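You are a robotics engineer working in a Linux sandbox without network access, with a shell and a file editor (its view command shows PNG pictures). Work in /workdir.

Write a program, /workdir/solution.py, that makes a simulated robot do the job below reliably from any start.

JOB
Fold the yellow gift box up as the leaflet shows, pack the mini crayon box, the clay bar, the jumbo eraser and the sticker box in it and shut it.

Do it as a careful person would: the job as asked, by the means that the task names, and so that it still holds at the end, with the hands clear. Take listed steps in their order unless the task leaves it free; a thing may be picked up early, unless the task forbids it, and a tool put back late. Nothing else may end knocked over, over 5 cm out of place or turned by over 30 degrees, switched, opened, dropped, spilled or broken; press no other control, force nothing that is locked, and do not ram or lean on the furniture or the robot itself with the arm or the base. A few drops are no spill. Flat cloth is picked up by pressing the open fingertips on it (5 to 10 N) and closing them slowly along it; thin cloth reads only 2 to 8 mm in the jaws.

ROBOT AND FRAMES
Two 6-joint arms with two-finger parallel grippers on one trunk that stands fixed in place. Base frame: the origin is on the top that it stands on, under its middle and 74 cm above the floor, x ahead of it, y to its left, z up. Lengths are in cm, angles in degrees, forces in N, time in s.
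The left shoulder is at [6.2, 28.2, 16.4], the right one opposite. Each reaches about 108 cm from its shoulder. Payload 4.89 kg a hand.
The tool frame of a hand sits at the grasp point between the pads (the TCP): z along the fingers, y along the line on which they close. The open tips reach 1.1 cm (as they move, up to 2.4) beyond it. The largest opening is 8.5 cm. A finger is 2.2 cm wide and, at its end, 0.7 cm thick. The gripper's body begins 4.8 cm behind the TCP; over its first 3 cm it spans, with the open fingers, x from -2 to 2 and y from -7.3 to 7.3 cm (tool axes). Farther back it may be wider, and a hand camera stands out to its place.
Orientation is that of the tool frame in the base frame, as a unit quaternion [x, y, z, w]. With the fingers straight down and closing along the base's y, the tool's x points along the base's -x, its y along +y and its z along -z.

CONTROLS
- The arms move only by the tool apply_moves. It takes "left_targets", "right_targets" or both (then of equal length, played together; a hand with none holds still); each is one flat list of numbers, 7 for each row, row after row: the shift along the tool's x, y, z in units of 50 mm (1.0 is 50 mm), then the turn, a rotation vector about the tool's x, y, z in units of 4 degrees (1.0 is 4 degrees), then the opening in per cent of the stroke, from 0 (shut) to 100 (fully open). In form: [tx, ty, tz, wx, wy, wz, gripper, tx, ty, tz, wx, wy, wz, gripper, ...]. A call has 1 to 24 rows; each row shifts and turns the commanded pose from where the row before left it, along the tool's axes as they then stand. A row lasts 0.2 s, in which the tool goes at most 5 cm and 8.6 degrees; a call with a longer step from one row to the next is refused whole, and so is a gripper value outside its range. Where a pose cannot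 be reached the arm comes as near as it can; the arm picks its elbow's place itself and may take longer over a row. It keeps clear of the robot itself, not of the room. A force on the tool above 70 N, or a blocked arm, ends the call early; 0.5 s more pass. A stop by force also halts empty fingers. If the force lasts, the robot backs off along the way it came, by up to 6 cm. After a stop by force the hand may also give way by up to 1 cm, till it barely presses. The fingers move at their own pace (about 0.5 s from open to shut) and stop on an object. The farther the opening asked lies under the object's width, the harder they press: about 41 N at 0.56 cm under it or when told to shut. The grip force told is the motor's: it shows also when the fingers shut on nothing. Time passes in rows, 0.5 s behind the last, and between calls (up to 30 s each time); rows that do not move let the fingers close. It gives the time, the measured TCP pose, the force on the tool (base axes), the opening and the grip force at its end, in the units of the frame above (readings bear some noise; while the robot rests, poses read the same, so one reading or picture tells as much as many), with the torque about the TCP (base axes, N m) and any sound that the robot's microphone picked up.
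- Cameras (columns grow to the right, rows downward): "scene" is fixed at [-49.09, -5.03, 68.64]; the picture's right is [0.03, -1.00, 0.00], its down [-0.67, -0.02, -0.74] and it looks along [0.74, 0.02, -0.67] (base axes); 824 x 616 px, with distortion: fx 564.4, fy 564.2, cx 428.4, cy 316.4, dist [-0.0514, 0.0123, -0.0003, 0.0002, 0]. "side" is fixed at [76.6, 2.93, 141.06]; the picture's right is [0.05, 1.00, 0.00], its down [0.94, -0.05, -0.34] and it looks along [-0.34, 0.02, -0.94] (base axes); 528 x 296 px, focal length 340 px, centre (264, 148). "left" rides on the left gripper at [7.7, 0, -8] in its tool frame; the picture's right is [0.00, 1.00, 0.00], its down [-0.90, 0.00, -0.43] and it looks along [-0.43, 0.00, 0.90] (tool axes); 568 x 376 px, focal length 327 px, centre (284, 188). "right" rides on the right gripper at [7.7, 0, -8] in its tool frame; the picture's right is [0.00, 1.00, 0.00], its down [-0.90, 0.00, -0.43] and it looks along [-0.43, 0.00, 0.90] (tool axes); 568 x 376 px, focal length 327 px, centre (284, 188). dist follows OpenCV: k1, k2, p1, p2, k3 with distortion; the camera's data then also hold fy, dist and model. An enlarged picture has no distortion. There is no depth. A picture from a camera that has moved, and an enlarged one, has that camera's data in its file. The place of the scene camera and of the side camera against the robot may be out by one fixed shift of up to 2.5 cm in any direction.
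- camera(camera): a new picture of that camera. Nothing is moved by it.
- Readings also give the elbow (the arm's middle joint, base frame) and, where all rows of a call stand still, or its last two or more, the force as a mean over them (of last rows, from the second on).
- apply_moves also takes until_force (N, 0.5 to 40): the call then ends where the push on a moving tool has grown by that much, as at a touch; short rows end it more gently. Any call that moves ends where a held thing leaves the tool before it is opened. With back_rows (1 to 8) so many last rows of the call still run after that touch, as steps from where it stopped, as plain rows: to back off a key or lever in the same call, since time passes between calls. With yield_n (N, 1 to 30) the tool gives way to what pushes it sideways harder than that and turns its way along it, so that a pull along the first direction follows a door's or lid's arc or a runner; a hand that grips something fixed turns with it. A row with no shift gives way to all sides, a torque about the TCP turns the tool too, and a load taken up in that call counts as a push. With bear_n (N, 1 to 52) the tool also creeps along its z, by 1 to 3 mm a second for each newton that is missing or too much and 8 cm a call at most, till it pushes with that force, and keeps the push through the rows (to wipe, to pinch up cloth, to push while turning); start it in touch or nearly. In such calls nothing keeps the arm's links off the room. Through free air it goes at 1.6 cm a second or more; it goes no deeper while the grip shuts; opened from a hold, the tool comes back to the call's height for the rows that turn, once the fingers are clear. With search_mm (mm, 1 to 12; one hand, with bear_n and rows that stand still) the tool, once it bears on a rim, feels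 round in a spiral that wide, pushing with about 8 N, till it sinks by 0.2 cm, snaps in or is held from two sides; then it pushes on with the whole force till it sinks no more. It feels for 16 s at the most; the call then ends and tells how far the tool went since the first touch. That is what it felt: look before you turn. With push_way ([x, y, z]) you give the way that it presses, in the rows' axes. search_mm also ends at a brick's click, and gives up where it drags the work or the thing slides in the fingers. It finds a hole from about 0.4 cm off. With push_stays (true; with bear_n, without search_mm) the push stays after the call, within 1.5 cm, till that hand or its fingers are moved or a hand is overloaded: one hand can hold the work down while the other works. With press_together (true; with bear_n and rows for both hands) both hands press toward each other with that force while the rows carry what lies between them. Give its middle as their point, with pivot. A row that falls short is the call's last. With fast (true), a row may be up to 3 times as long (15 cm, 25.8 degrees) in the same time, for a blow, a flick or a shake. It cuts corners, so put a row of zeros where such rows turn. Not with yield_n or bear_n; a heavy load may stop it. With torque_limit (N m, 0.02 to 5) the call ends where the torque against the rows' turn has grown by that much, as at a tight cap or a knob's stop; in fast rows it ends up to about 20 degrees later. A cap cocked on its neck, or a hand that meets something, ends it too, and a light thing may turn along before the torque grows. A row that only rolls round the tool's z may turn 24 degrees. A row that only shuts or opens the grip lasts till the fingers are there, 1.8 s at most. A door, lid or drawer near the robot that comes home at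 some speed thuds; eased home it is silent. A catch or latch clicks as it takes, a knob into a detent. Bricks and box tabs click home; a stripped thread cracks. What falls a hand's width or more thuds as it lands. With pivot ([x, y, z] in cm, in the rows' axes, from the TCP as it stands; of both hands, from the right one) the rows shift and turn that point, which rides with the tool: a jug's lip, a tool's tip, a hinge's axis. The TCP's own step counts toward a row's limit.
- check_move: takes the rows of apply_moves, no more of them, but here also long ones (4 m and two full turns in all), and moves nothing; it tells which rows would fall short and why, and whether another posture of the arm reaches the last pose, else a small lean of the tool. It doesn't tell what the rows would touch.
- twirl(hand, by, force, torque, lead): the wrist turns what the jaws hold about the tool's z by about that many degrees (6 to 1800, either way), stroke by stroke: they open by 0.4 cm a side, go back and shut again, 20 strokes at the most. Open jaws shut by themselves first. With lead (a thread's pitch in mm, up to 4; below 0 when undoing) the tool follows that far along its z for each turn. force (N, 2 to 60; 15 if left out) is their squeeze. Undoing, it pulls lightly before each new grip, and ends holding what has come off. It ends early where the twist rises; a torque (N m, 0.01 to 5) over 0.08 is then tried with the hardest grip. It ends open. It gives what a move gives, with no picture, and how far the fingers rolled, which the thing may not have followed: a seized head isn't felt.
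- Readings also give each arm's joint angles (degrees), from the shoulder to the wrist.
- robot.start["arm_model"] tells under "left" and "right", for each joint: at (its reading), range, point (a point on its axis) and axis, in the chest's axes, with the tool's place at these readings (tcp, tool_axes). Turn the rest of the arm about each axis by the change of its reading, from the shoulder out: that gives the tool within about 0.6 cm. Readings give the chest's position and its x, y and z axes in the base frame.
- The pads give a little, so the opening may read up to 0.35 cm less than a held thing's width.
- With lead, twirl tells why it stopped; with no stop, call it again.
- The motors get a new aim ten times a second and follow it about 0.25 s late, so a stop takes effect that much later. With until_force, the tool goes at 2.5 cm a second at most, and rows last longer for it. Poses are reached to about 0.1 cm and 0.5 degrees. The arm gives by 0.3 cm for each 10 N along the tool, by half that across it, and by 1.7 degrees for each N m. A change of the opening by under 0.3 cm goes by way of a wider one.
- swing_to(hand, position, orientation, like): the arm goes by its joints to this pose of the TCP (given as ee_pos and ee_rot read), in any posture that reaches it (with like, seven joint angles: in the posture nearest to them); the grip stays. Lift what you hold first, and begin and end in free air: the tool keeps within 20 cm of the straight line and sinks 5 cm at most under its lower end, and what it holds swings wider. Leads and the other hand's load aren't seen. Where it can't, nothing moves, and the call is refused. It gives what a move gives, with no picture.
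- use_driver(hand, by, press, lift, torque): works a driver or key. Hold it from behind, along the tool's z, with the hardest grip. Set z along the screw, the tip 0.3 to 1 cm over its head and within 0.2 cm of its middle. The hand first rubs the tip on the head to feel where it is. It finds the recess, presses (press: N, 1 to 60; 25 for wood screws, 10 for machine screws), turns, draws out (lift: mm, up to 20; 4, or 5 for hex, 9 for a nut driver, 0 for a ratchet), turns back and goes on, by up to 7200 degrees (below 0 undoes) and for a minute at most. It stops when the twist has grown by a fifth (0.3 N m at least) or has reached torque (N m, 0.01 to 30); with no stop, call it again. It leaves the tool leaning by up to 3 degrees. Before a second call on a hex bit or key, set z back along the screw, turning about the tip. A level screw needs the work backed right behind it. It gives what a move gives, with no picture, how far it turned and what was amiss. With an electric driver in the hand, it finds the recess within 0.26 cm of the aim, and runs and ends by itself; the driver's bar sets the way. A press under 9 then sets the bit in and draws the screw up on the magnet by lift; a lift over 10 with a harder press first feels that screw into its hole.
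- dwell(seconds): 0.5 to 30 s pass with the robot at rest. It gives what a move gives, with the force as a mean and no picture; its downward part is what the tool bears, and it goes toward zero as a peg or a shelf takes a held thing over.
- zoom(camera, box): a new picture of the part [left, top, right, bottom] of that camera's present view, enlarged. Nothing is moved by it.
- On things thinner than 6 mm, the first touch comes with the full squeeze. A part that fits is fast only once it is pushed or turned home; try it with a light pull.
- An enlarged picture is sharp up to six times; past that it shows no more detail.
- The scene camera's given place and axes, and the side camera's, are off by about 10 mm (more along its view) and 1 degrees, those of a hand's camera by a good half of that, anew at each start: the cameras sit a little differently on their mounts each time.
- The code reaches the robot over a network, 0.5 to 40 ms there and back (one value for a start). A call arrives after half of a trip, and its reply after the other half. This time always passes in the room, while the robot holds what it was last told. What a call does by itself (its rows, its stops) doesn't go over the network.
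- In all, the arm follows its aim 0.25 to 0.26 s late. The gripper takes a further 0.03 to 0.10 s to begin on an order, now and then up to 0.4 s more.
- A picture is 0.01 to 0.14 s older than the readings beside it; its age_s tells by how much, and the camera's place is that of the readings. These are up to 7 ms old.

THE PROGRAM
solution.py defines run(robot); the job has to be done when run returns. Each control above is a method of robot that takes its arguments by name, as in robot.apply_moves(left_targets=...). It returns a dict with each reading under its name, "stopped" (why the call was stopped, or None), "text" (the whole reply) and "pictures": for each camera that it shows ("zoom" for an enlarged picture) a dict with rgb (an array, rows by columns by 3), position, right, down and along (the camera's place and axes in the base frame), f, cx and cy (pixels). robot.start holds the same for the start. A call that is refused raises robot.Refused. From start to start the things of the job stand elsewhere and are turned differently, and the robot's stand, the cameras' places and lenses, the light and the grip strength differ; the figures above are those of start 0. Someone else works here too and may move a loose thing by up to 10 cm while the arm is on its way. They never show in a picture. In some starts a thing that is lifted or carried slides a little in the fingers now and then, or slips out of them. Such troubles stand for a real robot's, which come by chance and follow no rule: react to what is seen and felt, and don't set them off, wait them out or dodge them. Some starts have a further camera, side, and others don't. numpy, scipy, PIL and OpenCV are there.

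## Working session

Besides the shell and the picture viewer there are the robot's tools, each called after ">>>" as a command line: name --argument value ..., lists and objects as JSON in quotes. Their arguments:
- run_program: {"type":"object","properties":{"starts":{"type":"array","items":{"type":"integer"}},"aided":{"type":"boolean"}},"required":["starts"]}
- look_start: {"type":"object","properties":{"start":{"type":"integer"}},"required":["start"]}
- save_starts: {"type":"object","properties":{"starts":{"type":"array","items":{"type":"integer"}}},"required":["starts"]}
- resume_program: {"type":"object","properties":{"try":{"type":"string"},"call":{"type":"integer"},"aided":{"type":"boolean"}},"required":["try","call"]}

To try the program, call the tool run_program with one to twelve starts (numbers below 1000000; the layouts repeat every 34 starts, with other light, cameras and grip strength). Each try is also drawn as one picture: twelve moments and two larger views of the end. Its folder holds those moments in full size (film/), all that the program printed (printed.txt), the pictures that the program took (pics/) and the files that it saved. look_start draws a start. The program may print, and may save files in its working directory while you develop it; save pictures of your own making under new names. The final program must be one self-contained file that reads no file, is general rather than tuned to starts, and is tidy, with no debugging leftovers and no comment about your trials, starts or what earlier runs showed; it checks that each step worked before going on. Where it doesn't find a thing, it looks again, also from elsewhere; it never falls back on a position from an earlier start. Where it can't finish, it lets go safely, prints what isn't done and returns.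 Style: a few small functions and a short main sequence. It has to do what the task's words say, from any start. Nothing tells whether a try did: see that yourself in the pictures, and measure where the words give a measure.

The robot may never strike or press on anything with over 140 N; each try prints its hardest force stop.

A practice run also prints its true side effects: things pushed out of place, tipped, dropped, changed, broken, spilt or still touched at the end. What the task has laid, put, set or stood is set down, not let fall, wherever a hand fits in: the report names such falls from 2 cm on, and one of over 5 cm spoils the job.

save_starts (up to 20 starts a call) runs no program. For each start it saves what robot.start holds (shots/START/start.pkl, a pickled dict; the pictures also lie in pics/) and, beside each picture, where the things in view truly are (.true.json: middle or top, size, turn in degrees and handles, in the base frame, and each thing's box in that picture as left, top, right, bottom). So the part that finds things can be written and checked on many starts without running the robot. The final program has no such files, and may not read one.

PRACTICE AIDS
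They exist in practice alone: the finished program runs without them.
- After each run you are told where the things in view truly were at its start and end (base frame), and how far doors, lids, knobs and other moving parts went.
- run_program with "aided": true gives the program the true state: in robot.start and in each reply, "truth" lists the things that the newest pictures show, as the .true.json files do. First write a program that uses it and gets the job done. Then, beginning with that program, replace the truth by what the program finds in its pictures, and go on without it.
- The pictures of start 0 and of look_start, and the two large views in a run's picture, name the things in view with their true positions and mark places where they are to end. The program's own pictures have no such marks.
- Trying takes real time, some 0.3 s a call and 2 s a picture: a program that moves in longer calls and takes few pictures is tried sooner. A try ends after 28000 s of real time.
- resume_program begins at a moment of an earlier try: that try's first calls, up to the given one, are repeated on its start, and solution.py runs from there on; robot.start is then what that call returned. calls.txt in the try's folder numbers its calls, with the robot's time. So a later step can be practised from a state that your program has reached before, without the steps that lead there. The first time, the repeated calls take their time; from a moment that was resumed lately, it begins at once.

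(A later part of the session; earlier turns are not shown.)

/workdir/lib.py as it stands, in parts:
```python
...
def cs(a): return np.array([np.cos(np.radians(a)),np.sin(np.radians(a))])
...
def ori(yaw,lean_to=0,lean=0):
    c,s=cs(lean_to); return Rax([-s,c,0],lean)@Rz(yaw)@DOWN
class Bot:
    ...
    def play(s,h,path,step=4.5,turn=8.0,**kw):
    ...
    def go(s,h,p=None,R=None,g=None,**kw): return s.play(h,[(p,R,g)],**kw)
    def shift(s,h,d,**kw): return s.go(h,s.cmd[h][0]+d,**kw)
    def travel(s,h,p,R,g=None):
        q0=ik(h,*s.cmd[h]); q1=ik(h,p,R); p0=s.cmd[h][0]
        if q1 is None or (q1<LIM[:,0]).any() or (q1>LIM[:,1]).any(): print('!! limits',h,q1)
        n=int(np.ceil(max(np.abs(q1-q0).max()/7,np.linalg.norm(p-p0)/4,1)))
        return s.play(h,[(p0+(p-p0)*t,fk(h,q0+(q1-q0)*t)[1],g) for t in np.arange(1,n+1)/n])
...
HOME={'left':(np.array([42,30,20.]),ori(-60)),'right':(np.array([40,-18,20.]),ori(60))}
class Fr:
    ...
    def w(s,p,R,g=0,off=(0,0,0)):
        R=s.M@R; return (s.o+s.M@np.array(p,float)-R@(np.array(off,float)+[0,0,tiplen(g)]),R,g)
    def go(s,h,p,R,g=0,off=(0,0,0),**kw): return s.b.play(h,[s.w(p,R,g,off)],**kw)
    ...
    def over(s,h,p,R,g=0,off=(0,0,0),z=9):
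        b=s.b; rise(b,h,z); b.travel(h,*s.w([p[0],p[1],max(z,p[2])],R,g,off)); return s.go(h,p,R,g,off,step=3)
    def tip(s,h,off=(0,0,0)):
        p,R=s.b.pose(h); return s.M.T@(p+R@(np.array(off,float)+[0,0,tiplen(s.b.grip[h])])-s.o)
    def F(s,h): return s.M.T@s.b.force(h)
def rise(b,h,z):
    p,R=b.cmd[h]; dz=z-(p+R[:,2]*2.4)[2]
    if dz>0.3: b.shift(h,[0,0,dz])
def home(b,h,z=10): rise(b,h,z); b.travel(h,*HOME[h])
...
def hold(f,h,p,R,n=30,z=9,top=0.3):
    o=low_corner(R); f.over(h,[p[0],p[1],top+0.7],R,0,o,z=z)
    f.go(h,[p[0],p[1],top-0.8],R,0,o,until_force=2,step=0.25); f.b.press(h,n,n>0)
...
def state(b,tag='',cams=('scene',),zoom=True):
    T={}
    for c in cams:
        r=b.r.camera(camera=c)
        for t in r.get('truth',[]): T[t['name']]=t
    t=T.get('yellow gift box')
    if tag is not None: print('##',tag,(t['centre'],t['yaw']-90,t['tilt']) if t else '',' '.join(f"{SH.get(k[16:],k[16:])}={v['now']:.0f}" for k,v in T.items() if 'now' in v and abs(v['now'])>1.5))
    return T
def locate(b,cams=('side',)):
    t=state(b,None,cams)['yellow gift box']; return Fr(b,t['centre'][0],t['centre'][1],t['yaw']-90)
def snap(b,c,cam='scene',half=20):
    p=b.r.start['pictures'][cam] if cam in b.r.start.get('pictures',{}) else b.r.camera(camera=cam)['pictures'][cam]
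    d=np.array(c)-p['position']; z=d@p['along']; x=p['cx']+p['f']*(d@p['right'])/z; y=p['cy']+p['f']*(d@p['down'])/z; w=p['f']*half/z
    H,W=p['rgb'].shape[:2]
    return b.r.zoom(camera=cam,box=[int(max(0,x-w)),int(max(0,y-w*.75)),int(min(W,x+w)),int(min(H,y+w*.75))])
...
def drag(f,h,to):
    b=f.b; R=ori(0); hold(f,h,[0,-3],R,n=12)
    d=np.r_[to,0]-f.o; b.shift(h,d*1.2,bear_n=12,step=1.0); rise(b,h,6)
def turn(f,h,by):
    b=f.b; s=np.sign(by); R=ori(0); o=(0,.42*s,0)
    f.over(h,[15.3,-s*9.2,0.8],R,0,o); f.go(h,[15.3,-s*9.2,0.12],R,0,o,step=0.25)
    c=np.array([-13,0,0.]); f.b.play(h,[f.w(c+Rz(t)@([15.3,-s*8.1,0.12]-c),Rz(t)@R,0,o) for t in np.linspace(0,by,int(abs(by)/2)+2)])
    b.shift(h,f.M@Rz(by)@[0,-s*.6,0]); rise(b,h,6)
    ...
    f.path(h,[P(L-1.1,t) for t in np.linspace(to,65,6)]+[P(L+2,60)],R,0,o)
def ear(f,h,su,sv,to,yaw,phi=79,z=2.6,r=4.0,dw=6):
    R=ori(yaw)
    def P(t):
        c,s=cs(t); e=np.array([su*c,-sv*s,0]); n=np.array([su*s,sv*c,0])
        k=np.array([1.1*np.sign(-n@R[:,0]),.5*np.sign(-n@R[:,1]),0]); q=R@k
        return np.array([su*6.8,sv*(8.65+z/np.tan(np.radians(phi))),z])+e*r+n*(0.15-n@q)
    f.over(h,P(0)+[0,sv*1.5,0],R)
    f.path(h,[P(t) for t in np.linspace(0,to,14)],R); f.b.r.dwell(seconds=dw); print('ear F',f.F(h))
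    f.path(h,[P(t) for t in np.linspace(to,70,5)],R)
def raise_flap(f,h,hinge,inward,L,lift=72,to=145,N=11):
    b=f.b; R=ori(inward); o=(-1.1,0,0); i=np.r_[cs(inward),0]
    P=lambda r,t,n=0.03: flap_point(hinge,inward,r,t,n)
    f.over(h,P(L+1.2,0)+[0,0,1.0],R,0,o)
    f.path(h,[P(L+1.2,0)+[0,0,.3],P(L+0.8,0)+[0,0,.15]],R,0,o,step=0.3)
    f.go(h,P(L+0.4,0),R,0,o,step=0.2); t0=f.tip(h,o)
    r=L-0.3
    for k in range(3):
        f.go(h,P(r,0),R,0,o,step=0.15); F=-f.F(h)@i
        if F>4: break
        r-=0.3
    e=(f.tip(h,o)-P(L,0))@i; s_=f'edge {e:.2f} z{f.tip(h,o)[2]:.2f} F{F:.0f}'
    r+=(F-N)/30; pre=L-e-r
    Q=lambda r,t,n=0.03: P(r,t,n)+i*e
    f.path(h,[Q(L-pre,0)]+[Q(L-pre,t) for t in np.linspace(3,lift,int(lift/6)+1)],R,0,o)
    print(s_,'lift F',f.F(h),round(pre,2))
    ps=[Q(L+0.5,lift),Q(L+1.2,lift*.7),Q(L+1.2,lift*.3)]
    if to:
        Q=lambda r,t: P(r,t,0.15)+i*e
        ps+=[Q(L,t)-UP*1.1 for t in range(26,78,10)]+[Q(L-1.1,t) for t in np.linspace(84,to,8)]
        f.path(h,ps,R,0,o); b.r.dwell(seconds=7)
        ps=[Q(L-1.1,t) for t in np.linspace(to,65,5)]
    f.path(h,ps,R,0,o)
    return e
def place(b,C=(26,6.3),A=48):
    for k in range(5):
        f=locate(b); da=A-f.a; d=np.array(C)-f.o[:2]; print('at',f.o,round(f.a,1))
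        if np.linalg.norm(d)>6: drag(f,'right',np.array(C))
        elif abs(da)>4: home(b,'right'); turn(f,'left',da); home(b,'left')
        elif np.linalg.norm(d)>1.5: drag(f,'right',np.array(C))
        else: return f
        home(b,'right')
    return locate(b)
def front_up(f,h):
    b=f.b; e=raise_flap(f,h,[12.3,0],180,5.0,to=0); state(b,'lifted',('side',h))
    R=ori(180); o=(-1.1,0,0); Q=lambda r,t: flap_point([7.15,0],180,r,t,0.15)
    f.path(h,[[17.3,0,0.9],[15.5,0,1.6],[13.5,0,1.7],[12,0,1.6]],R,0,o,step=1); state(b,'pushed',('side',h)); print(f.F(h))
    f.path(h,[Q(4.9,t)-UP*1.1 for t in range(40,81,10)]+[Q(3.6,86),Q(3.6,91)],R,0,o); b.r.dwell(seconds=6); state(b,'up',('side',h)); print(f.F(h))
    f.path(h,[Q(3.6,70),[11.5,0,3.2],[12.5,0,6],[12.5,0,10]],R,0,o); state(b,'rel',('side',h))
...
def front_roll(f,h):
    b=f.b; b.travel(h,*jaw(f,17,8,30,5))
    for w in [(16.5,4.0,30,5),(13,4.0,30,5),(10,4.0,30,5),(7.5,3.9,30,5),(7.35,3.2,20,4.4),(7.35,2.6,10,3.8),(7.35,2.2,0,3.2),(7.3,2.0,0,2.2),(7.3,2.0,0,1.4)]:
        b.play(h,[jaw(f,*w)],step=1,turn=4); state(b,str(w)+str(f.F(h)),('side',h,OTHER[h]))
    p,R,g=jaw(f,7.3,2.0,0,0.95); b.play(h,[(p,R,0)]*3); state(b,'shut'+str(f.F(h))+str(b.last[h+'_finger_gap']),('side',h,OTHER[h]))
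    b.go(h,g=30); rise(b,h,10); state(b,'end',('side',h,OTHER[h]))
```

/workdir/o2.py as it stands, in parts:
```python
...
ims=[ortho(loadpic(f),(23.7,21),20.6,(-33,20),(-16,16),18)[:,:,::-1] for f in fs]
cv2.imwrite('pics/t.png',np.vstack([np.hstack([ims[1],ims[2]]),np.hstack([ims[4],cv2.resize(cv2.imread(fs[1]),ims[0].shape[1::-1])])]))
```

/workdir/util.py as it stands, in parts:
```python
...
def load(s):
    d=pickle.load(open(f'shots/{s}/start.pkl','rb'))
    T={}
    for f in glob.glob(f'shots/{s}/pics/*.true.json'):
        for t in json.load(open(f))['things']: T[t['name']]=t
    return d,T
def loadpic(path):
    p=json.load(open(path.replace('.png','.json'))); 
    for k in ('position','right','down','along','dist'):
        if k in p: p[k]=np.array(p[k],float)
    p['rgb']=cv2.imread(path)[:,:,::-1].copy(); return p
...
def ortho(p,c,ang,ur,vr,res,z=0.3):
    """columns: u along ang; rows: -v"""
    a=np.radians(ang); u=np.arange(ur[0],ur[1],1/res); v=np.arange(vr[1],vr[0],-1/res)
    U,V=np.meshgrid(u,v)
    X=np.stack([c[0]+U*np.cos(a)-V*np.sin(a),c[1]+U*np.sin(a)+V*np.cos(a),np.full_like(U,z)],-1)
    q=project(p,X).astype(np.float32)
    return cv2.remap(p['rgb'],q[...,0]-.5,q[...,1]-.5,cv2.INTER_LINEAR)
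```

View /workdir/runs/024_start0/film.png

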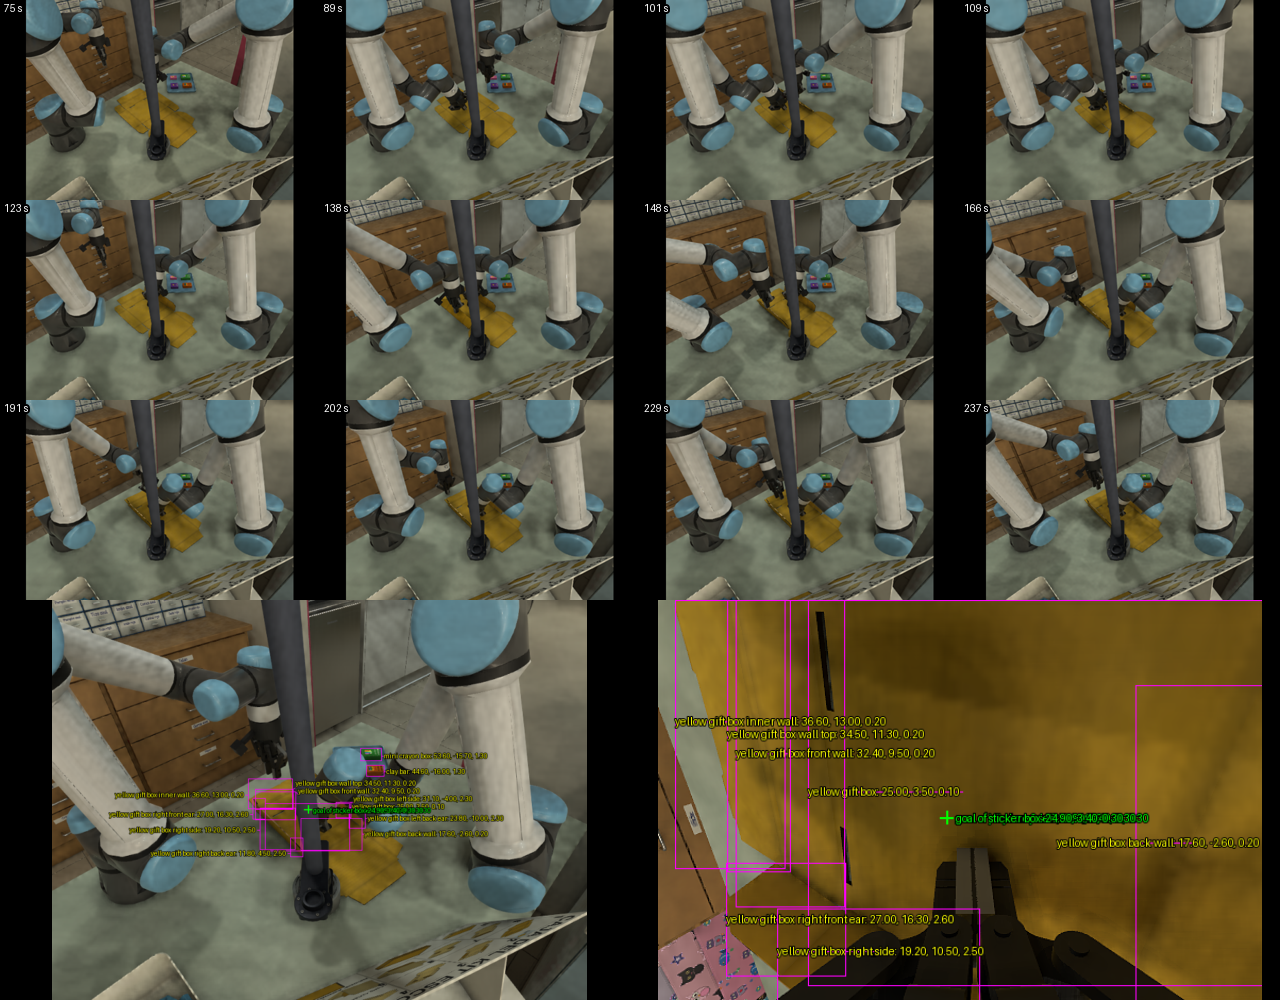

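```bash
cd /workdir; sed -n 84,112p runs/024_start0/calls.txt | tr '\n' ';'; ls runs/024_start0/pics | head -30
```

```text
84 147.8 s camera;85 147.9 s camera;86 148.6 s apply_moves;87 150.9 s apply_moves;88 150.9 s camera;89 151.8 s apply_moves;90 156.7 s apply_moves;91 157.8 s apply_moves;92 159.3 s apply_moves;93 160.6 s apply_moves;94 164.7 s apply_moves;95 165.8 s apply_moves;96 169.2 s apply_moves;97 175.8 s dwell;98 177.3 s apply_moves;99 178.2 s apply_moves;100 178.2 s camera;101 178.2 s camera;102 179.9 s apply_moves;103 181.0 s apply_moves;104 184.3 s apply_moves;105 190.8 s dwell;106 192.3 s apply_moves;107 193.2 s apply_moves;108 193.2 s camera;109 193.2 s camera;110 194.4 s apply_moves;111 195.5 s apply_moves;112 197.0 s apply_moves;065_side.json
065_side.png
088_side.json
088_side.png
107_scene.json
107_scene.png
108_side.json
108_side.png
111_side.json
111_side.png
126_left.json
126_left.png
127_side.json
127_side.png
135_left.json
135_left.png
136_side.json
136_side.png
147_side.json
147_side.png
148_left.json
148_left.png
150_side.json
150_side.png
151_left.json
151_left.png
155_side.json
155_side.png
156_left.json
156_left.png
```

```bash
cd /workdir; cat > solution.py <<'E'
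exec(open('/workdir/lib.py').read())
def run(robot):
    b=Bot(robot); f=locate(b); h='left'; su=sv=1; phi=79; z=2.6; r=4.0
    R=ori(-180); print(f.o,f.a,f.tip(h),f.tip('right'),f.F('right'))
    def P(t):
        c,s=cs(t); e=np.array([su*c,-sv*s,0]); n=np.array([su*s,sv*c,0])
        k=np.array([1.1*np.sign(-n@R[:,0]),.5*np.sign(-n@R[:,1]),0]); q=R@k
        return np.array([su*6.8,sv*(8.65+z/np.tan(np.radians(phi))),z])+e*r+n*(0.15-n@q)
    for t in (0,10,20,30,40,50,60):
        f.go(h,P(t),R); state(b,f'{t} {P(t)} {f.F(h)}',('left','side'))
E
```

```text
(no output)
```

>>> resume_program --try "runs/024_start0" --call 95 --aided true

```text
start 0: the program ran to its end; ended at 171 s after 22 calls; force stops 0; side effects: kit box is still touched; kit box right front ear is still touched; picture: runs/025_start0/film.png
truly, at the start (base frame, cm): yellow gift box middle [23.7, 21.0, 0.2], turned 111.0 degrees; mini crayon box middle [53.6, -15.7, 1.3], turned -178.0 degrees; yellow gift box inside top [23.5, 21.0, 0.3], turned 111.0 degrees; clay bar middle [44.6, -16.0, 1.3], turned -178.0 degrees; jumbo eraser middle [53.3, -8.0, 1.2], turned -178.0 degrees; sticker box middle [44.3, -8.3, 1.3], turned -178.0 degrees; yellow gift box inner wall middle [37.7, 26.3, 0.2], turned to -0.0 degrees (shut 90.0, open 0.0); yellow gift box wall top middle [35.2, 25.4, 0.2], turned to -0.0 degrees (shut 90.0, open 0.0); yellow gift box front wall middle [32.6, 24.4, 0.2], turned to -0.0 degrees (shut 90.0, open 0.0); yellow gift box left front ear middle [36.7, 14.1, 0.2], turned to -0.0 degrees (shut 90.0, open 0.0); blue goods tray middle [48.9, -12.2, 0.6], turned -178.0 degrees; yellow gift box right front ear middle [28.9, 34.8, 0.2], turned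 to -0.0 degrees (shut 90.0, open 0.0)
truly, at the end (base frame, cm): yellow gift box middle [26.1, 6.8, 0.5], turned 133.0 degrees; mini crayon box middle [53.6, -15.7, 1.3], turned -178.0 degrees; yellow gift box inside top [26.0, 6.7, 0.7], turned 133.0 degrees; clay bar middle [44.6, -16.0, 1.3], turned -178.0 degrees; jumbo eraser middle [53.3, -8.0, 1.2], turned -178.0 degrees; sticker box middle [44.3, -8.3, 1.3], turned -178.0 degrees; yellow gift box right front ear middle [28.6, 18.0, 2.6], turned to 22.3 degrees (shut 90.0, open 0.0); yellow gift box back wall middle [19.1, 0.3, 0.1], turned to 2.7 degrees (shut 90.0, open 0.0); yellow gift box front wall middle [33.1, 13.3, 0.5], turned to -11.1 degrees (shut 90.0, open 0.0); yellow gift box right back ear middle [13.9, 5.9, 2.2], turned to -2.9 degrees (shut 90.0, open 0.0); yellow gift box wall top middle [35.1, 15.1, 0.2], turned to 4.7 degrees (shut 90.0, open 0.0); yellow gift box right side middle [21.0, 12.3, 2.6], turned to 118.3 degrees (shut 90.0, open 0.0); yellow gift box inner wall middle [37.1, 16.9, 0.1], turned to 3.6 degrees (shut 90.0, open 0.0); yellow gift box left back ear middle [25.3, -6.5, 2.4], turned to 0.1 degrees (shut 90.0, open 0.0); yellow gift box left side middle [32.3, -0.1, 2.9], turned to 75.8 degrees (shut 90.0, open 0.0); yellow gift box lid middle [12.4, -5.8, 0.2], turned to 0.7 degrees (shut 90.0, open 0.0)
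truly, parts that move: yellow gift box inner wall turns from 90 (shut) to 0 (open) degrees: -0 at the start, -0 to 3.6 on the way, 3.6 at the end; yellow gift box wall top turns from 90 (shut) to 0 (open) degrees: -0 at the start, -0.1 to 4.7 on the way, 4.7 at the end; yellow gift box front wall turns from 90 (shut) to 0 (open) degrees: -0 at the start, -11.1 to 0.1 on the way, -11.1 at the end; yellow gift box left front ear turns from 90 (shut) to 0 (open) degrees: -0 at the start, -0.1 to 0.2 on the way, -0.1 at the end; yellow gift box right front ear turns from 90 (shut) to 0 (open) degrees: -0 at the start, -1.4 to 22.3 on the way, 22.3 at the end; yellow gift box left back ear turns from 90 (shut) to 0 (open) degrees: 0.4 at the start, -0.1 to 0.4 on the way, 0.1 at the end; yellow gift box left side turns from 90 (shut) to 0 (open) degrees: 0.3 at the start, 0.2 to 134.1 on the way, 75.8 at the end; yellow gift box left lid wing turns from 90 (shut) to 0 (open) degrees: 0.2 at the start, 0.2 to 0.2 on the way, 0.2 at the end
[26.   7.1  0. ] 44.0 [10.77 11.24  2.64] [-3.98  0.1   0.32] [-2.77  0.73 24.2 ]
## 0 [10.8   9.81  2.6 ] [-0.29  0.14 -0.5 ] ([26.0, 7.1, 0.1], 44.0, 0) Rfe=8 Rs=86 Ls=79
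## 10 [10.88  9.28  2.6 ] [0.56 0.43 0.  ] ([26.0, 7.1, 0.1], 44.0, 0) Rfe=11 Rs=90 Ls=79
## 20 [10.9   8.72  2.6 ] [ 0.49  0.36 -0.1 ] ([26.0, 7.1, 0.1], 44.0, 0) Rfe=17 Rs=95 Ls=79
## 30 [10.83  8.14  2.6 ] [2.4 4.5 0.9] ([26.0, 7.1, 0.2], 44.0, 0) Rfe=20 Rs=98 Ls=79
## 40 [10.66  7.53  2.6 ] [4.36 5.66 1.1 ] ([26.0, 7.1, 0.3], 44.0, 1) Rfe=21 F=-5 T=2 Rs=107 I=2 Ls=79
## 50 [10.38  6.94  2.6 ] [9.4  8.58 0.4 ] ([26.1, 7.0, 0.4], 43.0, 2) Rfe=22 B=2 F=-9 Rbe=-2 T=3 Rs=114 I=3 Ls=79
## 60 [9.97 6.37 2.6 ] [16.61 12.74  5.1 ] ([26.1, 6.8, 0.5], 43.0, 3) Rfe=22 B=3 F=-11 Rbe=-3 T=5 Rs=118 I=4 Ls=76
```

```bash
cd /workdir; python3 - <<'E'
s=open('lib.py').read()
a=s.index('def ear('); b=s.index('def raise_flap')
new='''def ear(f,h,su,sv,to,yaw,z=0.85,r=3.8,dw=6,lean=13,dbg=0):
    def P(t):
        c,s=cs(t); e=np.array([su*c,-sv*s,0]); n=np.array([su*s,sv*c,0])
        R=ori(yaw,np.degrees(np.arctan2(n[1],n[0])),lean); V=ori(yaw)
        q=V@[1.1*np.sign(-n@V[:,0]),.42*np.sign(-n@V[:,1]),0]
        return np.array([su*6.8,sv*8.8,z])+e*r+n*(0.15-n@q),R
    p,R=P(0); f.over(h,p+[0,sv*1.5,0.7],R); f.go(h,p+[0,sv*1,0],R,step=0.5)
    if dbg:
        for t in np.linspace(0,to,11): f.go(h,*P(t)); state(f.b,f'{t} {f.F(h)}',(h,'side'))
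    else: f.b.play(h,[f.w(*P(t)) for t in np.linspace(0,to,16)])
    f.b.r.dwell(seconds=dw); print('ear F',f.F(h))
    f.b.play(h,[f.w(*P(t)) for t in np.linspace(to,70,6)])
'''
s=s[:a]+new+s[b:]
open('lib.py','w').write(s)
E
cat > solution.py <<'E'
exec(open('/workdir/lib.py').read())
def run(robot):
    b=Bot(robot); f=locate(b)
    for sv in (1,-1): ear(f,'left',1,sv,150,-180,dbg=sv>0); rise(b,'left',9); state(b,'ear',('left','side'))
    snap(b,f.o,'side')
E
```

```text
(no output)
```

>>> resume_program --try "runs/024_start0" --call 93 --aided true

```text
start 0: the program ran to its end; ended at 199 s after 53 calls; force stops 1, the hardest at 70 N; side effects: kit box is still touched; picture: runs/026_start0/film.png
truly, at the start (base frame, cm): yellow gift box middle [23.7, 21.0, 0.2], turned 111.0 degrees; mini crayon box middle [53.6, -15.7, 1.3], turned -178.0 degrees; yellow gift box inside top [23.5, 21.0, 0.3], turned 111.0 degrees; clay bar middle [44.6, -16.0, 1.3], turned -178.0 degrees; jumbo eraser middle [53.3, -8.0, 1.2], turned -178.0 degrees; sticker box middle [44.3, -8.3, 1.3], turned -178.0 degrees; yellow gift box inner wall middle [37.7, 26.3, 0.2], turned to -0.0 degrees (shut 90.0, open 0.0); yellow gift box wall top middle [35.2, 25.4, 0.2], turned to -0.0 degrees (shut 90.0, open 0.0); yellow gift box front wall middle [32.6, 24.4, 0.2], turned to -0.0 degrees (shut 90.0, open 0.0); yellow gift box left front ear middle [36.7, 14.1, 0.2], turned to -0.0 degrees (shut 90.0, open 0.0); blue goods tray middle [48.9, -12.2, 0.6], turned -178.0 degrees; yellow gift box right front ear middle [28.9, 34.8, 0.2], turned to -0.0 degrees (shut 90.0, open 0.0)
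truly, at the end (base frame, cm): yellow gift box middle [26.1, 3.3, 0.2], turned 118.0 degrees; mini crayon box middle [53.6, -15.7, 1.3], turned -178.0 degrees; yellow gift box inside top [25.9, 3.3, 0.3], turned 118.0 degrees; clay bar middle [44.6, -16.0, 1.3], turned -178.0 degrees; jumbo eraser middle [53.3, -8.0, 1.2], turned -178.0 degrees; sticker box middle [44.3, -8.3, 1.3], turned -178.0 degrees; yellow gift box back wall middle [17.7, -1.2, 0.2], turned to 0.0 degrees (shut 90.0, open 0.0); yellow gift box right side middle [21.8, 11.3, 2.5], turned to 79.4 degrees (shut 90.0, open 0.0); yellow gift box right back ear middle [13.4, 6.9, 2.5], turned to -1.2 degrees (shut 90.0, open 0.0); yellow gift box wall top middle [36.9, 9.2, 0.2], turned to -0.2 degrees (shut 90.0, open 0.0); yellow gift box inner wall middle [39.3, 10.5, 0.2], turned to 0.9 degrees (shut 90.0, open 0.0); yellow gift box left side middle [30.4, -4.7, 2.5], turned to 78.3 degrees (shut 90.0, open 0.0); yellow gift box front wall middle [34.5, 7.9, 0.2], turned to 0.2 degrees (shut 90.0, open 0.0); yellow gift box right front ear middle [30.4, 15.9, 2.5], turned to 1.3 degrees (shut 90.0, open 0.0); yellow gift box left back ear middle [22.1, -9.2, 2.5], turned to -0.1 degrees (shut 90.0, open 0.0); yellow gift box left front ear middle [39.0, 0.0, 2.5], turned to -0.1 degrees (shut 90.0, open 0.0)
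truly, parts that move: yellow gift box inner wall turns from 90 (shut) to 0 (open) degrees: -0 at the start, -0 to 1.4 on the way, 0.9 at the end; yellow gift box wall top turns from 90 (shut) to 0 (open) degrees: -0 at the start, -0.2 to 0.6 on the way, -0.2 at the end; yellow gift box front wall turns from 90 (shut) to 0 (open) degrees: -0 at the start, -2.4 to 0.3 on the way, 0.2 at the end; yellow gift box left front ear turns from 90 (shut) to 0 (open) degrees: -0 at the start, -0.1 to 0.2 on the way, -0.1 at the end; yellow gift box right front ear turns from 90 (shut) to 0 (open) degrees: -0 at the start, -1.4 to 3.3 on the way, 1.3 at the end; yellow gift box left back ear turns from 90 (shut) to 0 (open) degrees: 0.4 at the start, -0.1 to 0.4 on the way, -0.1 at the end; yellow gift box left side turns from 90 (shut) to 0 (open) degrees: 0.3 at the start, 0.2 to 134.1 on the way, 78.3 at the end; yellow gift box left lid wing turns from 90 (shut) to 0 (open) degrees: 0.2 at the start, 0.2 to 0.2 on the way, 0.2 at the end
!! left t164 ["left hand out of reach, approached as far as the arm can: row 2 (row 2: the arm would meet the robot's body; short by 1.4 cm and 0.0 degrees)"]
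!! left t165 ["left hand out of reach, approached as far as the arm can: row 1 (row 1: the arm would meet the robot's body; short by 0.5 cm and 0.0 degrees)"]
!! left t166 ["left hand out of reach, approached as far as the arm can: row 1 (row 1: the arm would meet the robot's body; short by 2.5 cm and 0.0 degrees)"]
## 0.0 [0. 0. 0.] ([26.0, 7.1, 0.1], 44.0, 0) Rs=79 Ls=79
!! left t166 ["left hand out of reach, approached as far as the arm can: row 1 (row 1: the arm would meet the robot's body; short by 2.6 cm and 2.0 degrees)"]
## 15.0 [-0.85 -0.16 -0.9 ] ([26.0, 7.1, 0.1], 44.0, 0) Rs=79 Ls=79
!! left t167 ["left hand out of reach, approached as far as the arm can: row 1 (row 1: the arm would meet the robot's body; short by 2.8 cm and 3.0 degrees)"]
## 30.0 [-1.49  0.47 -0.2 ] ([26.0, 7.1, 0.1], 44.0, 0) Rs=79 Ls=79
!! left t168 ['stopped in row 2 (left hand): the force on the tool passed its limit at 70 N (the readings are from after the stop); the commanded pose is now the measured one']
## 45.0 [1.66 2.15 2.2 ] ([26.4, 6.3, 0.2], 41.0, 0) Rfe=3 Rs=115 Ls=78
## 60.0 [ 5.68  7.03 12.9 ] ([26.4, 6.1, 0.2], 40.0, 1) Rfe=3 Rs=134 F=-2 Ls=78
## 75.0 [ 4.6   3.62 10.3 ] ([26.2, 5.3, 0.2], 36.0, 1) Rfe=3 Rs=132 F=-2 Ls=78
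## 90.0 [3.14 2.39 4.3 ] ([26.1, 4.4, 0.2], 33.0, 0) Rfe=2 Rs=125 Ls=78
## 105.0 [2.44 2.23 1.8 ] ([26.1, 3.7, 0.2], 30.0, 0) Rfe=3 Rs=114 Ls=78
## 120.0 [ 1.4   0.87 -0.5 ] ([26.0, 3.4, 0.2], 29.0, 0) Rs=114 Ls=78
## 135.0 [0.35 0.36 1.3 ] ([26.0, 3.4, 0.2], 29.0, 0) Rs=110 Ls=78
## 150.0 [1.33 0.52 0.5 ] ([26.0, 3.4, 0.2], 29.0, 0) Rs=109 Ls=78
ear F [1.33 0.52 0.5 ]
## ear ([26.1, 3.3, 0.2], 28.0, 0) Rs=79 Ls=78
ear F [ 0.01 -0.71 -0.6 ]
## ear ([26.1, 3.3, 0.2], 28.0, 0) Rs=79 Ls=78
```

```bash
cd /workdir
cat > o3.py <<'E'
from util import *
tiles=[]
for s in range(34):
    d,T=load(s); P=d['pictures']; ims=[]
    for c in ('side','scene'):
        if c in P:
            p=dict(P[c]); 
            for k in ('position','right','down','along'): p[k]=np.array(p[k])
            ims.append(ortho(p,(0,0),-42,(0,75),(-20,55),4,z=0))
    im=ims[0].copy(); m=im.sum(2)==0; im[m]=ims[-1][m]; im=im[:,:,::-1].copy()
    for x in (45,50,55,60): cv2.line(im,(x*4,0),(x*4,300),(0,0,255) if x==50 else (0,255,255),1)
    for t in (35,40,45): cv2.line(im,(0,(55-t)*4),(300,(55-t)*4),(0,0,255) if t==40 else (0,255,255),1)
    cv2.putText(im,str(s),(5,290),0,.7,(0,0,255),2); tiles.append(im)
tiles+=[tiles[0]*0]*1
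cv2.imwrite('pics/t.png',np.vstack([np.hstack(tiles[i:i+7]) for i in range(0,35,7)]))
E
python3 o3.py
```

```text
(no output)
```

View /workdir/pics/t.png

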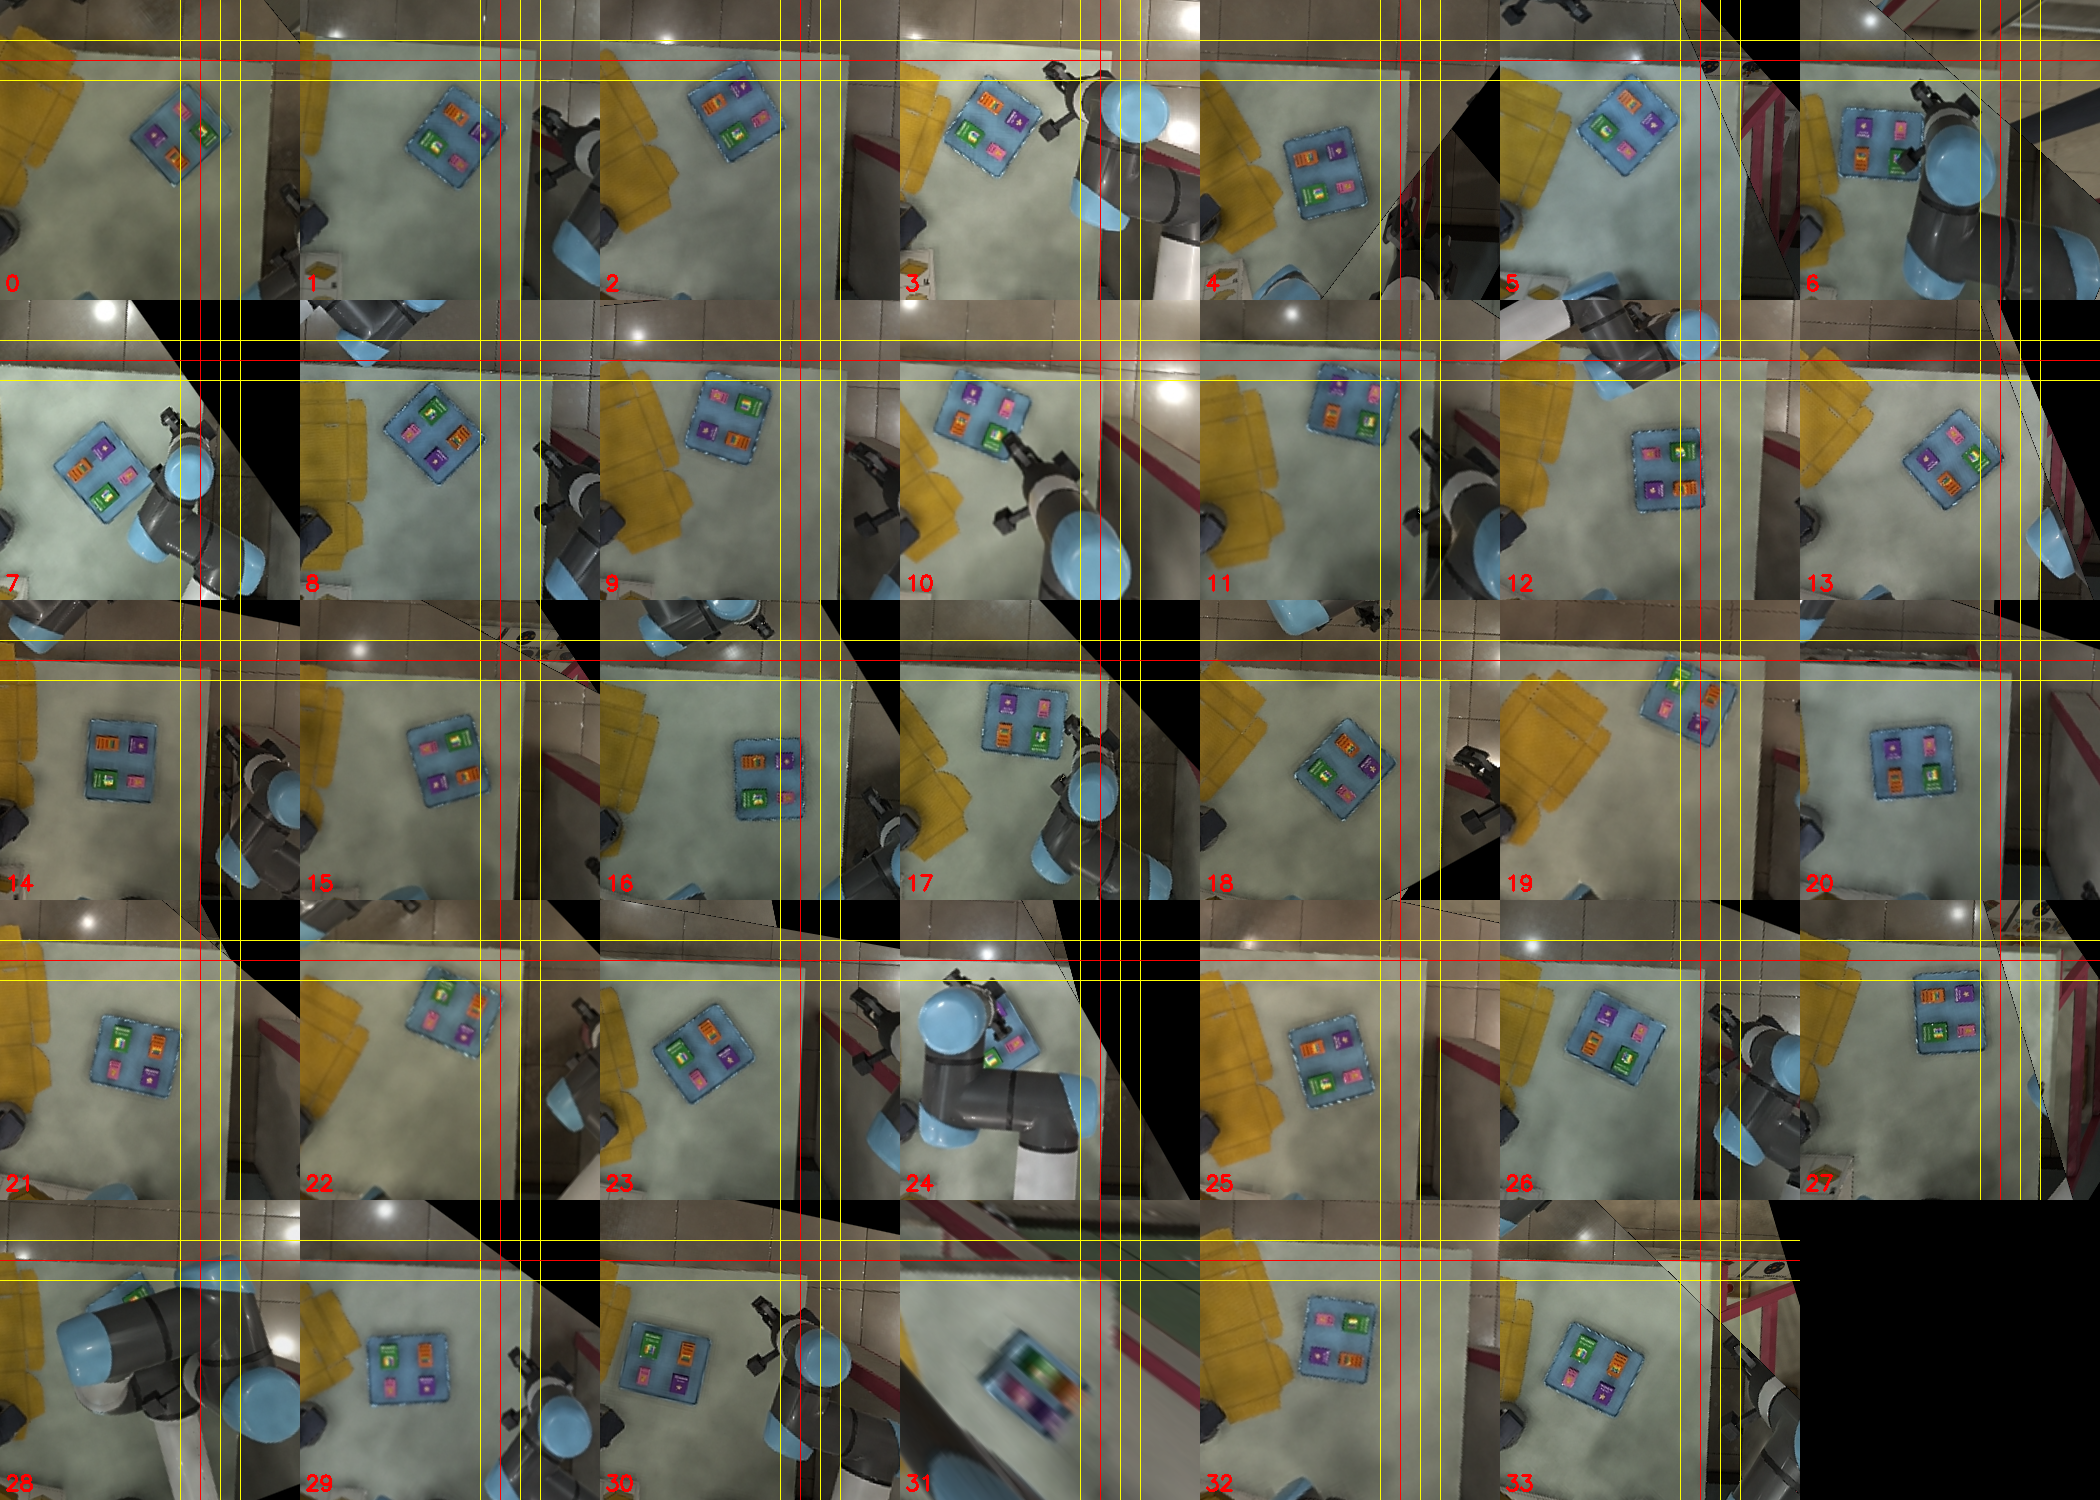

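```bash
cd /workdir
python3 - <<'E'
s=open('lib.py').read()
a=s.index('def place'); b=s.index('def front_up')
new='''def wrap(a,c=0,m=360): return (a-c+m/2)%m-m/2+c
def slide_tray(b,c,yaw,to):
    n=wrap(yaw,45,90); half=10 if abs(wrap(n-yaw,0,180))<45 else 8.5; h='right'
    f=Fr(b,c[0],c[1],n); R=ori(wrap(n+90,30,180)-n); g=28
    f.over(h,[half-.2,0,1.8],R,g); f.go(h,[half-.2,0,.65],R,g,step=.5); b.go(h,g=0); print('rim',b.last[h+'_finger_gap'])
    d=np.r_[np.array(to)-c[:2],0]; b.shift(h,d+[0,0,.03],step=2); b.go(h,g=g); rise(b,h,8)
def place(b,C=(30,6),A=25):
    for k in range(8):
        f=locate(b); da=A-f.a; d=np.array(C)-f.o[:2]; print('at',f.o,round(f.a,1))
        if np.linalg.norm(d)>8: drag(f,'right',np.array(C))
        elif abs(da)>6: home(b,'right'); turn(f,'left',da); home(b,'left')
        elif np.linalg.norm(d)>1.5: drag(f,'right',np.array(C))
        else: return f
        home(b,'right')
    return locate(b)
'''
s=s[:a]+new+s[b:]
open('lib.py','w').write(s)
E
cat > solution.py <<'E'
exec(open('/workdir/lib.py').read())
def run(robot):
    b=Bot(robot); t=state(b,None,('scene','side'))['blue goods tray']
    b.travel('left',*HOME['left'],0); b.travel('right',*HOME['right'],0)
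    slide_tray(b,t['centre'],t['yaw'],(34,-25)); home(b,'right')
    f=place(b)
    hold(f,'left',[0,2],ori(180-360,90,25),25)
    raise_flap(f,'right',[0,-8.65],90,4.75,to=137); rise(b,'right',9)
    home(b,'left'); f=locate(b)
    hold(f,'right',[0,-2],ori(0,-90,20),25)
    raise_flap(f,'left',[-1,8.65],-90,4.75,to=137); rise(b,'left',9); state(b,'s2',('scene','side'))
    home(b,'left'); f=locate(b)
    hold(f,'right',[-4.5,0],ori(90,180,30),25); print('T',b.last['time'])
    for sv in (1,-1): ear(f,'left',1,sv,150,-180,dbg=sv>0); rise(b,'left',9); state(b,'ear',('left','side'))
    snap(b,f.o,'side')
E
```

```text
(no output)
```

>>> run_program --starts '[0]' --aided true

```text
start 0: the program ran to its end; ended at 209 s after 155 calls; force stops 0; side effects: kit tray was pushed out of place; kit box is still touched; picture: runs/027_start0/film.png
truly, at the start (base frame, cm): yellow gift box middle [23.7, 21.0, 0.2], turned 111.0 degrees; mini crayon box middle [53.6, -15.7, 1.3], turned -178.0 degrees; yellow gift box inside top [23.5, 21.0, 0.3], turned 111.0 degrees; clay bar middle [44.6, -16.0, 1.3], turned -178.0 degrees; jumbo eraser middle [53.3, -8.0, 1.2], turned -178.0 degrees; sticker box middle [44.3, -8.3, 1.3], turned -178.0 degrees; yellow gift box inner wall middle [37.7, 26.3, 0.2], turned to -0.0 degrees (shut 90.0, open 0.0); yellow gift box wall top middle [35.2, 25.4, 0.2], turned to -0.0 degrees (shut 90.0, open 0.0); yellow gift box front wall middle [32.6, 24.4, 0.2], turned to -0.0 degrees (shut 90.0, open 0.0); yellow gift box left front ear middle [36.7, 14.1, 0.2], turned to -0.0 degrees (shut 90.0, open 0.0); blue goods tray middle [48.9, -12.2, 0.6], turned -178.0 degrees; yellow gift box right front ear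 middle [28.9, 34.8, 0.2], turned to -0.0 degrees (shut 90.0, open 0.0)
truly, at the end (base frame, cm): yellow gift box middle [30.3, 6.4, 0.1], turned 111.0 degrees; mini crayon box middle [38.6, -28.6, 1.3], turned -178.0 degrees; yellow gift box inside top [30.2, 6.3, 0.3], turned 111.0 degrees; clay bar middle [29.6, -28.9, 1.3], turned -178.0 degrees; jumbo eraser middle [38.3, -20.9, 1.2], turned -178.0 degrees; sticker box middle [29.3, -21.2, 1.3], turned -178.0 degrees; yellow gift box back wall middle [21.4, 2.9, 0.1], turned to 0.2 degrees (shut 90.0, open 0.0); yellow gift box left front ear middle [39.1, 2.9, 3.2], turned to 88.3 degrees (shut 90.0, open 0.0); yellow gift box right back ear middle [18.1, 11.6, 2.5], turned to -1.4 degrees (shut 90.0, open 0.0); yellow gift box left back ear middle [24.8, -5.7, 2.5], turned to -1.2 degrees (shut 90.0, open 0.0); yellow gift box right side middle [27.0, 15.0, 2.5], turned to 76.8 degrees (shut 90.0, open 0.0); yellow gift box left side middle [33.6, -2.2, 2.5], turned to 76.2 degrees (shut 90.0, open 0.0); yellow gift box front wall middle [39.2, 9.8, 0.2], turned to 0.0 degrees (shut 90.0, open 0.0); yellow gift box wall top middle [41.8, 10.8, 0.2], turned to -0.0 degrees (shut 90.0, open 0.0); yellow gift box lid middle [12.9, -0.3, 0.2], turned to -0.1 degrees (shut 90.0, open 0.0); yellow gift box inner wall middle [44.3, 11.8, 0.2], turned to 0.0 degrees (shut 90.0, open 0.0)
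truly, parts that move: yellow gift box inner wall turns from 90 (shut) to 0 (open) degrees: -0 at the start, -0 to 0.1 on the way, 0 at the end; yellow gift box wall top turns from 90 (shut) to 0 (open) degrees: -0 at the start, -0.1 to -0 on the way, -0 at the end; yellow gift box front wall turns from 90 (shut) to 0 (open) degrees: -0 at the start, -0 to 0.1 on the way, 0 at the end; yellow gift box left front ear turns from 90 (shut) to 0 (open) degrees: -0 at the start, -1.8 to 150.2 on the way, 88.3 at the end; yellow gift box right front ear turns from 90 (shut) to 0 (open) degrees: -0 at the start, -1.4 to 150 on the way, 87.8 at the end; yellow gift box right side turns from 90 (shut) to 0 (open) degrees: 0 at the start, 0 to 135 on the way, 76.8 at the end; yellow gift box left side turns from 90 (shut) to 0 (open) degrees: 0 at the start, 0 to 135.2 on the way, 76.2 at the end; yellow gift box back wall turns from 90 (shut) to 0 (open) degrees: -0 at the start, -0 to 0.2 on the way, 0.2 at the end
rim 0.27
at [23.7 21.   0. ] 21.0
at [30.4  7.7  0. ] 12.0
at [30.1  9.7  0. ] 19.0
at [30.3  6.6  0. ] 18.0
at [30.2  7.5  0. ] 22.0
at [30.2  6.4  0. ] 21.0
edge -0.05 z0.12 F13 lift F [-0.94 -6.07  6.9 ] 0.3
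edge 0.03 z0.04 F13 lift F [-3.51  5.63  6.6 ] 0.21
## s2 ([30.3, 6.4, 0.1], 21.0, 0) Ls=79 Rs=79
T 170.2
## 0.0 [1.91 0.23 0.8 ] ([30.3, 6.3, 0.1], 21.0, 0) Rfe=14 Rs=80 Ls=79
## 15.0 [-0.29  0.65  0.3 ] ([30.3, 6.3, 0.1], 21.0, 0) Rfe=22 Rs=84 Ls=79
## 30.0 [ 1.23  1.24 -0.6 ] ([30.3, 6.3, 0.1], 21.0, 0) Rfe=33 Rs=84 Ls=79
## 45.0 [ 0.35  0.08 -0.1 ] ([30.3, 6.3, 0.1], 21.0, 0) Rfe=45 Rs=84 Ls=79
## 60.0 [ 1.11 -0.75  0.8 ] ([30.3, 6.3, 0.1], 21.0, 0) Rfe=59 Rs=84 Ls=79
## 75.0 [ 0.55  0.86 -0.2 ] ([30.3, 6.3, 0.1], 21.0, 0) Rfe=75 Rs=84 Ls=79
## 90.0 [0.27 0.97 0.3 ] ([30.3, 6.3, 0.1], 21.0, 0) Rfe=90 Rs=84 Ls=79
## 105.0 [0.57 0.1  0.2 ] ([30.3, 6.4, 0.1], 21.0, 0) Rfe=104 Rs=83 Ls=79
## 120.0 [0.46 0.36 0.2 ] ([30.3, 6.4, 0.1], 21.0, 0) Rfe=120 Rs=81 Ls=79
## 135.0 [ 0.56 -0.22 -0.4 ] ([30.3, 6.4, 0.1], 21.0, 0) Rfe=135 Rs=79 Ls=79
## 150.0 [-0.31 -0.52  0.5 ] ([30.3, 6.4, 0.1], 21.0, 0) Rfe=150 Rs=77 Ls=79
ear F [-0.31 -0.52  0.5 ]
## ear ([30.3, 6.4, 0.1], 21.0, 0) Rfe=88 Rs=77 Ls=79
ear F [-0.64  0.57  0.1 ]
## ear ([30.3, 6.4, 0.1], 21.0, 0) Lfe=88 Rs=77 Ls=76
```

```bash
cd /workdir
cat > solution.py <<'E'
exec(open('/workdir/lib.py').read())
def run(robot):
    b=Bot(robot); f=locate(b); print(f.F('right'))
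    front_up(f,'left'); front_roll(f,'left'); snap(b,f.o,'side')
E
```

```text
(no output)
```

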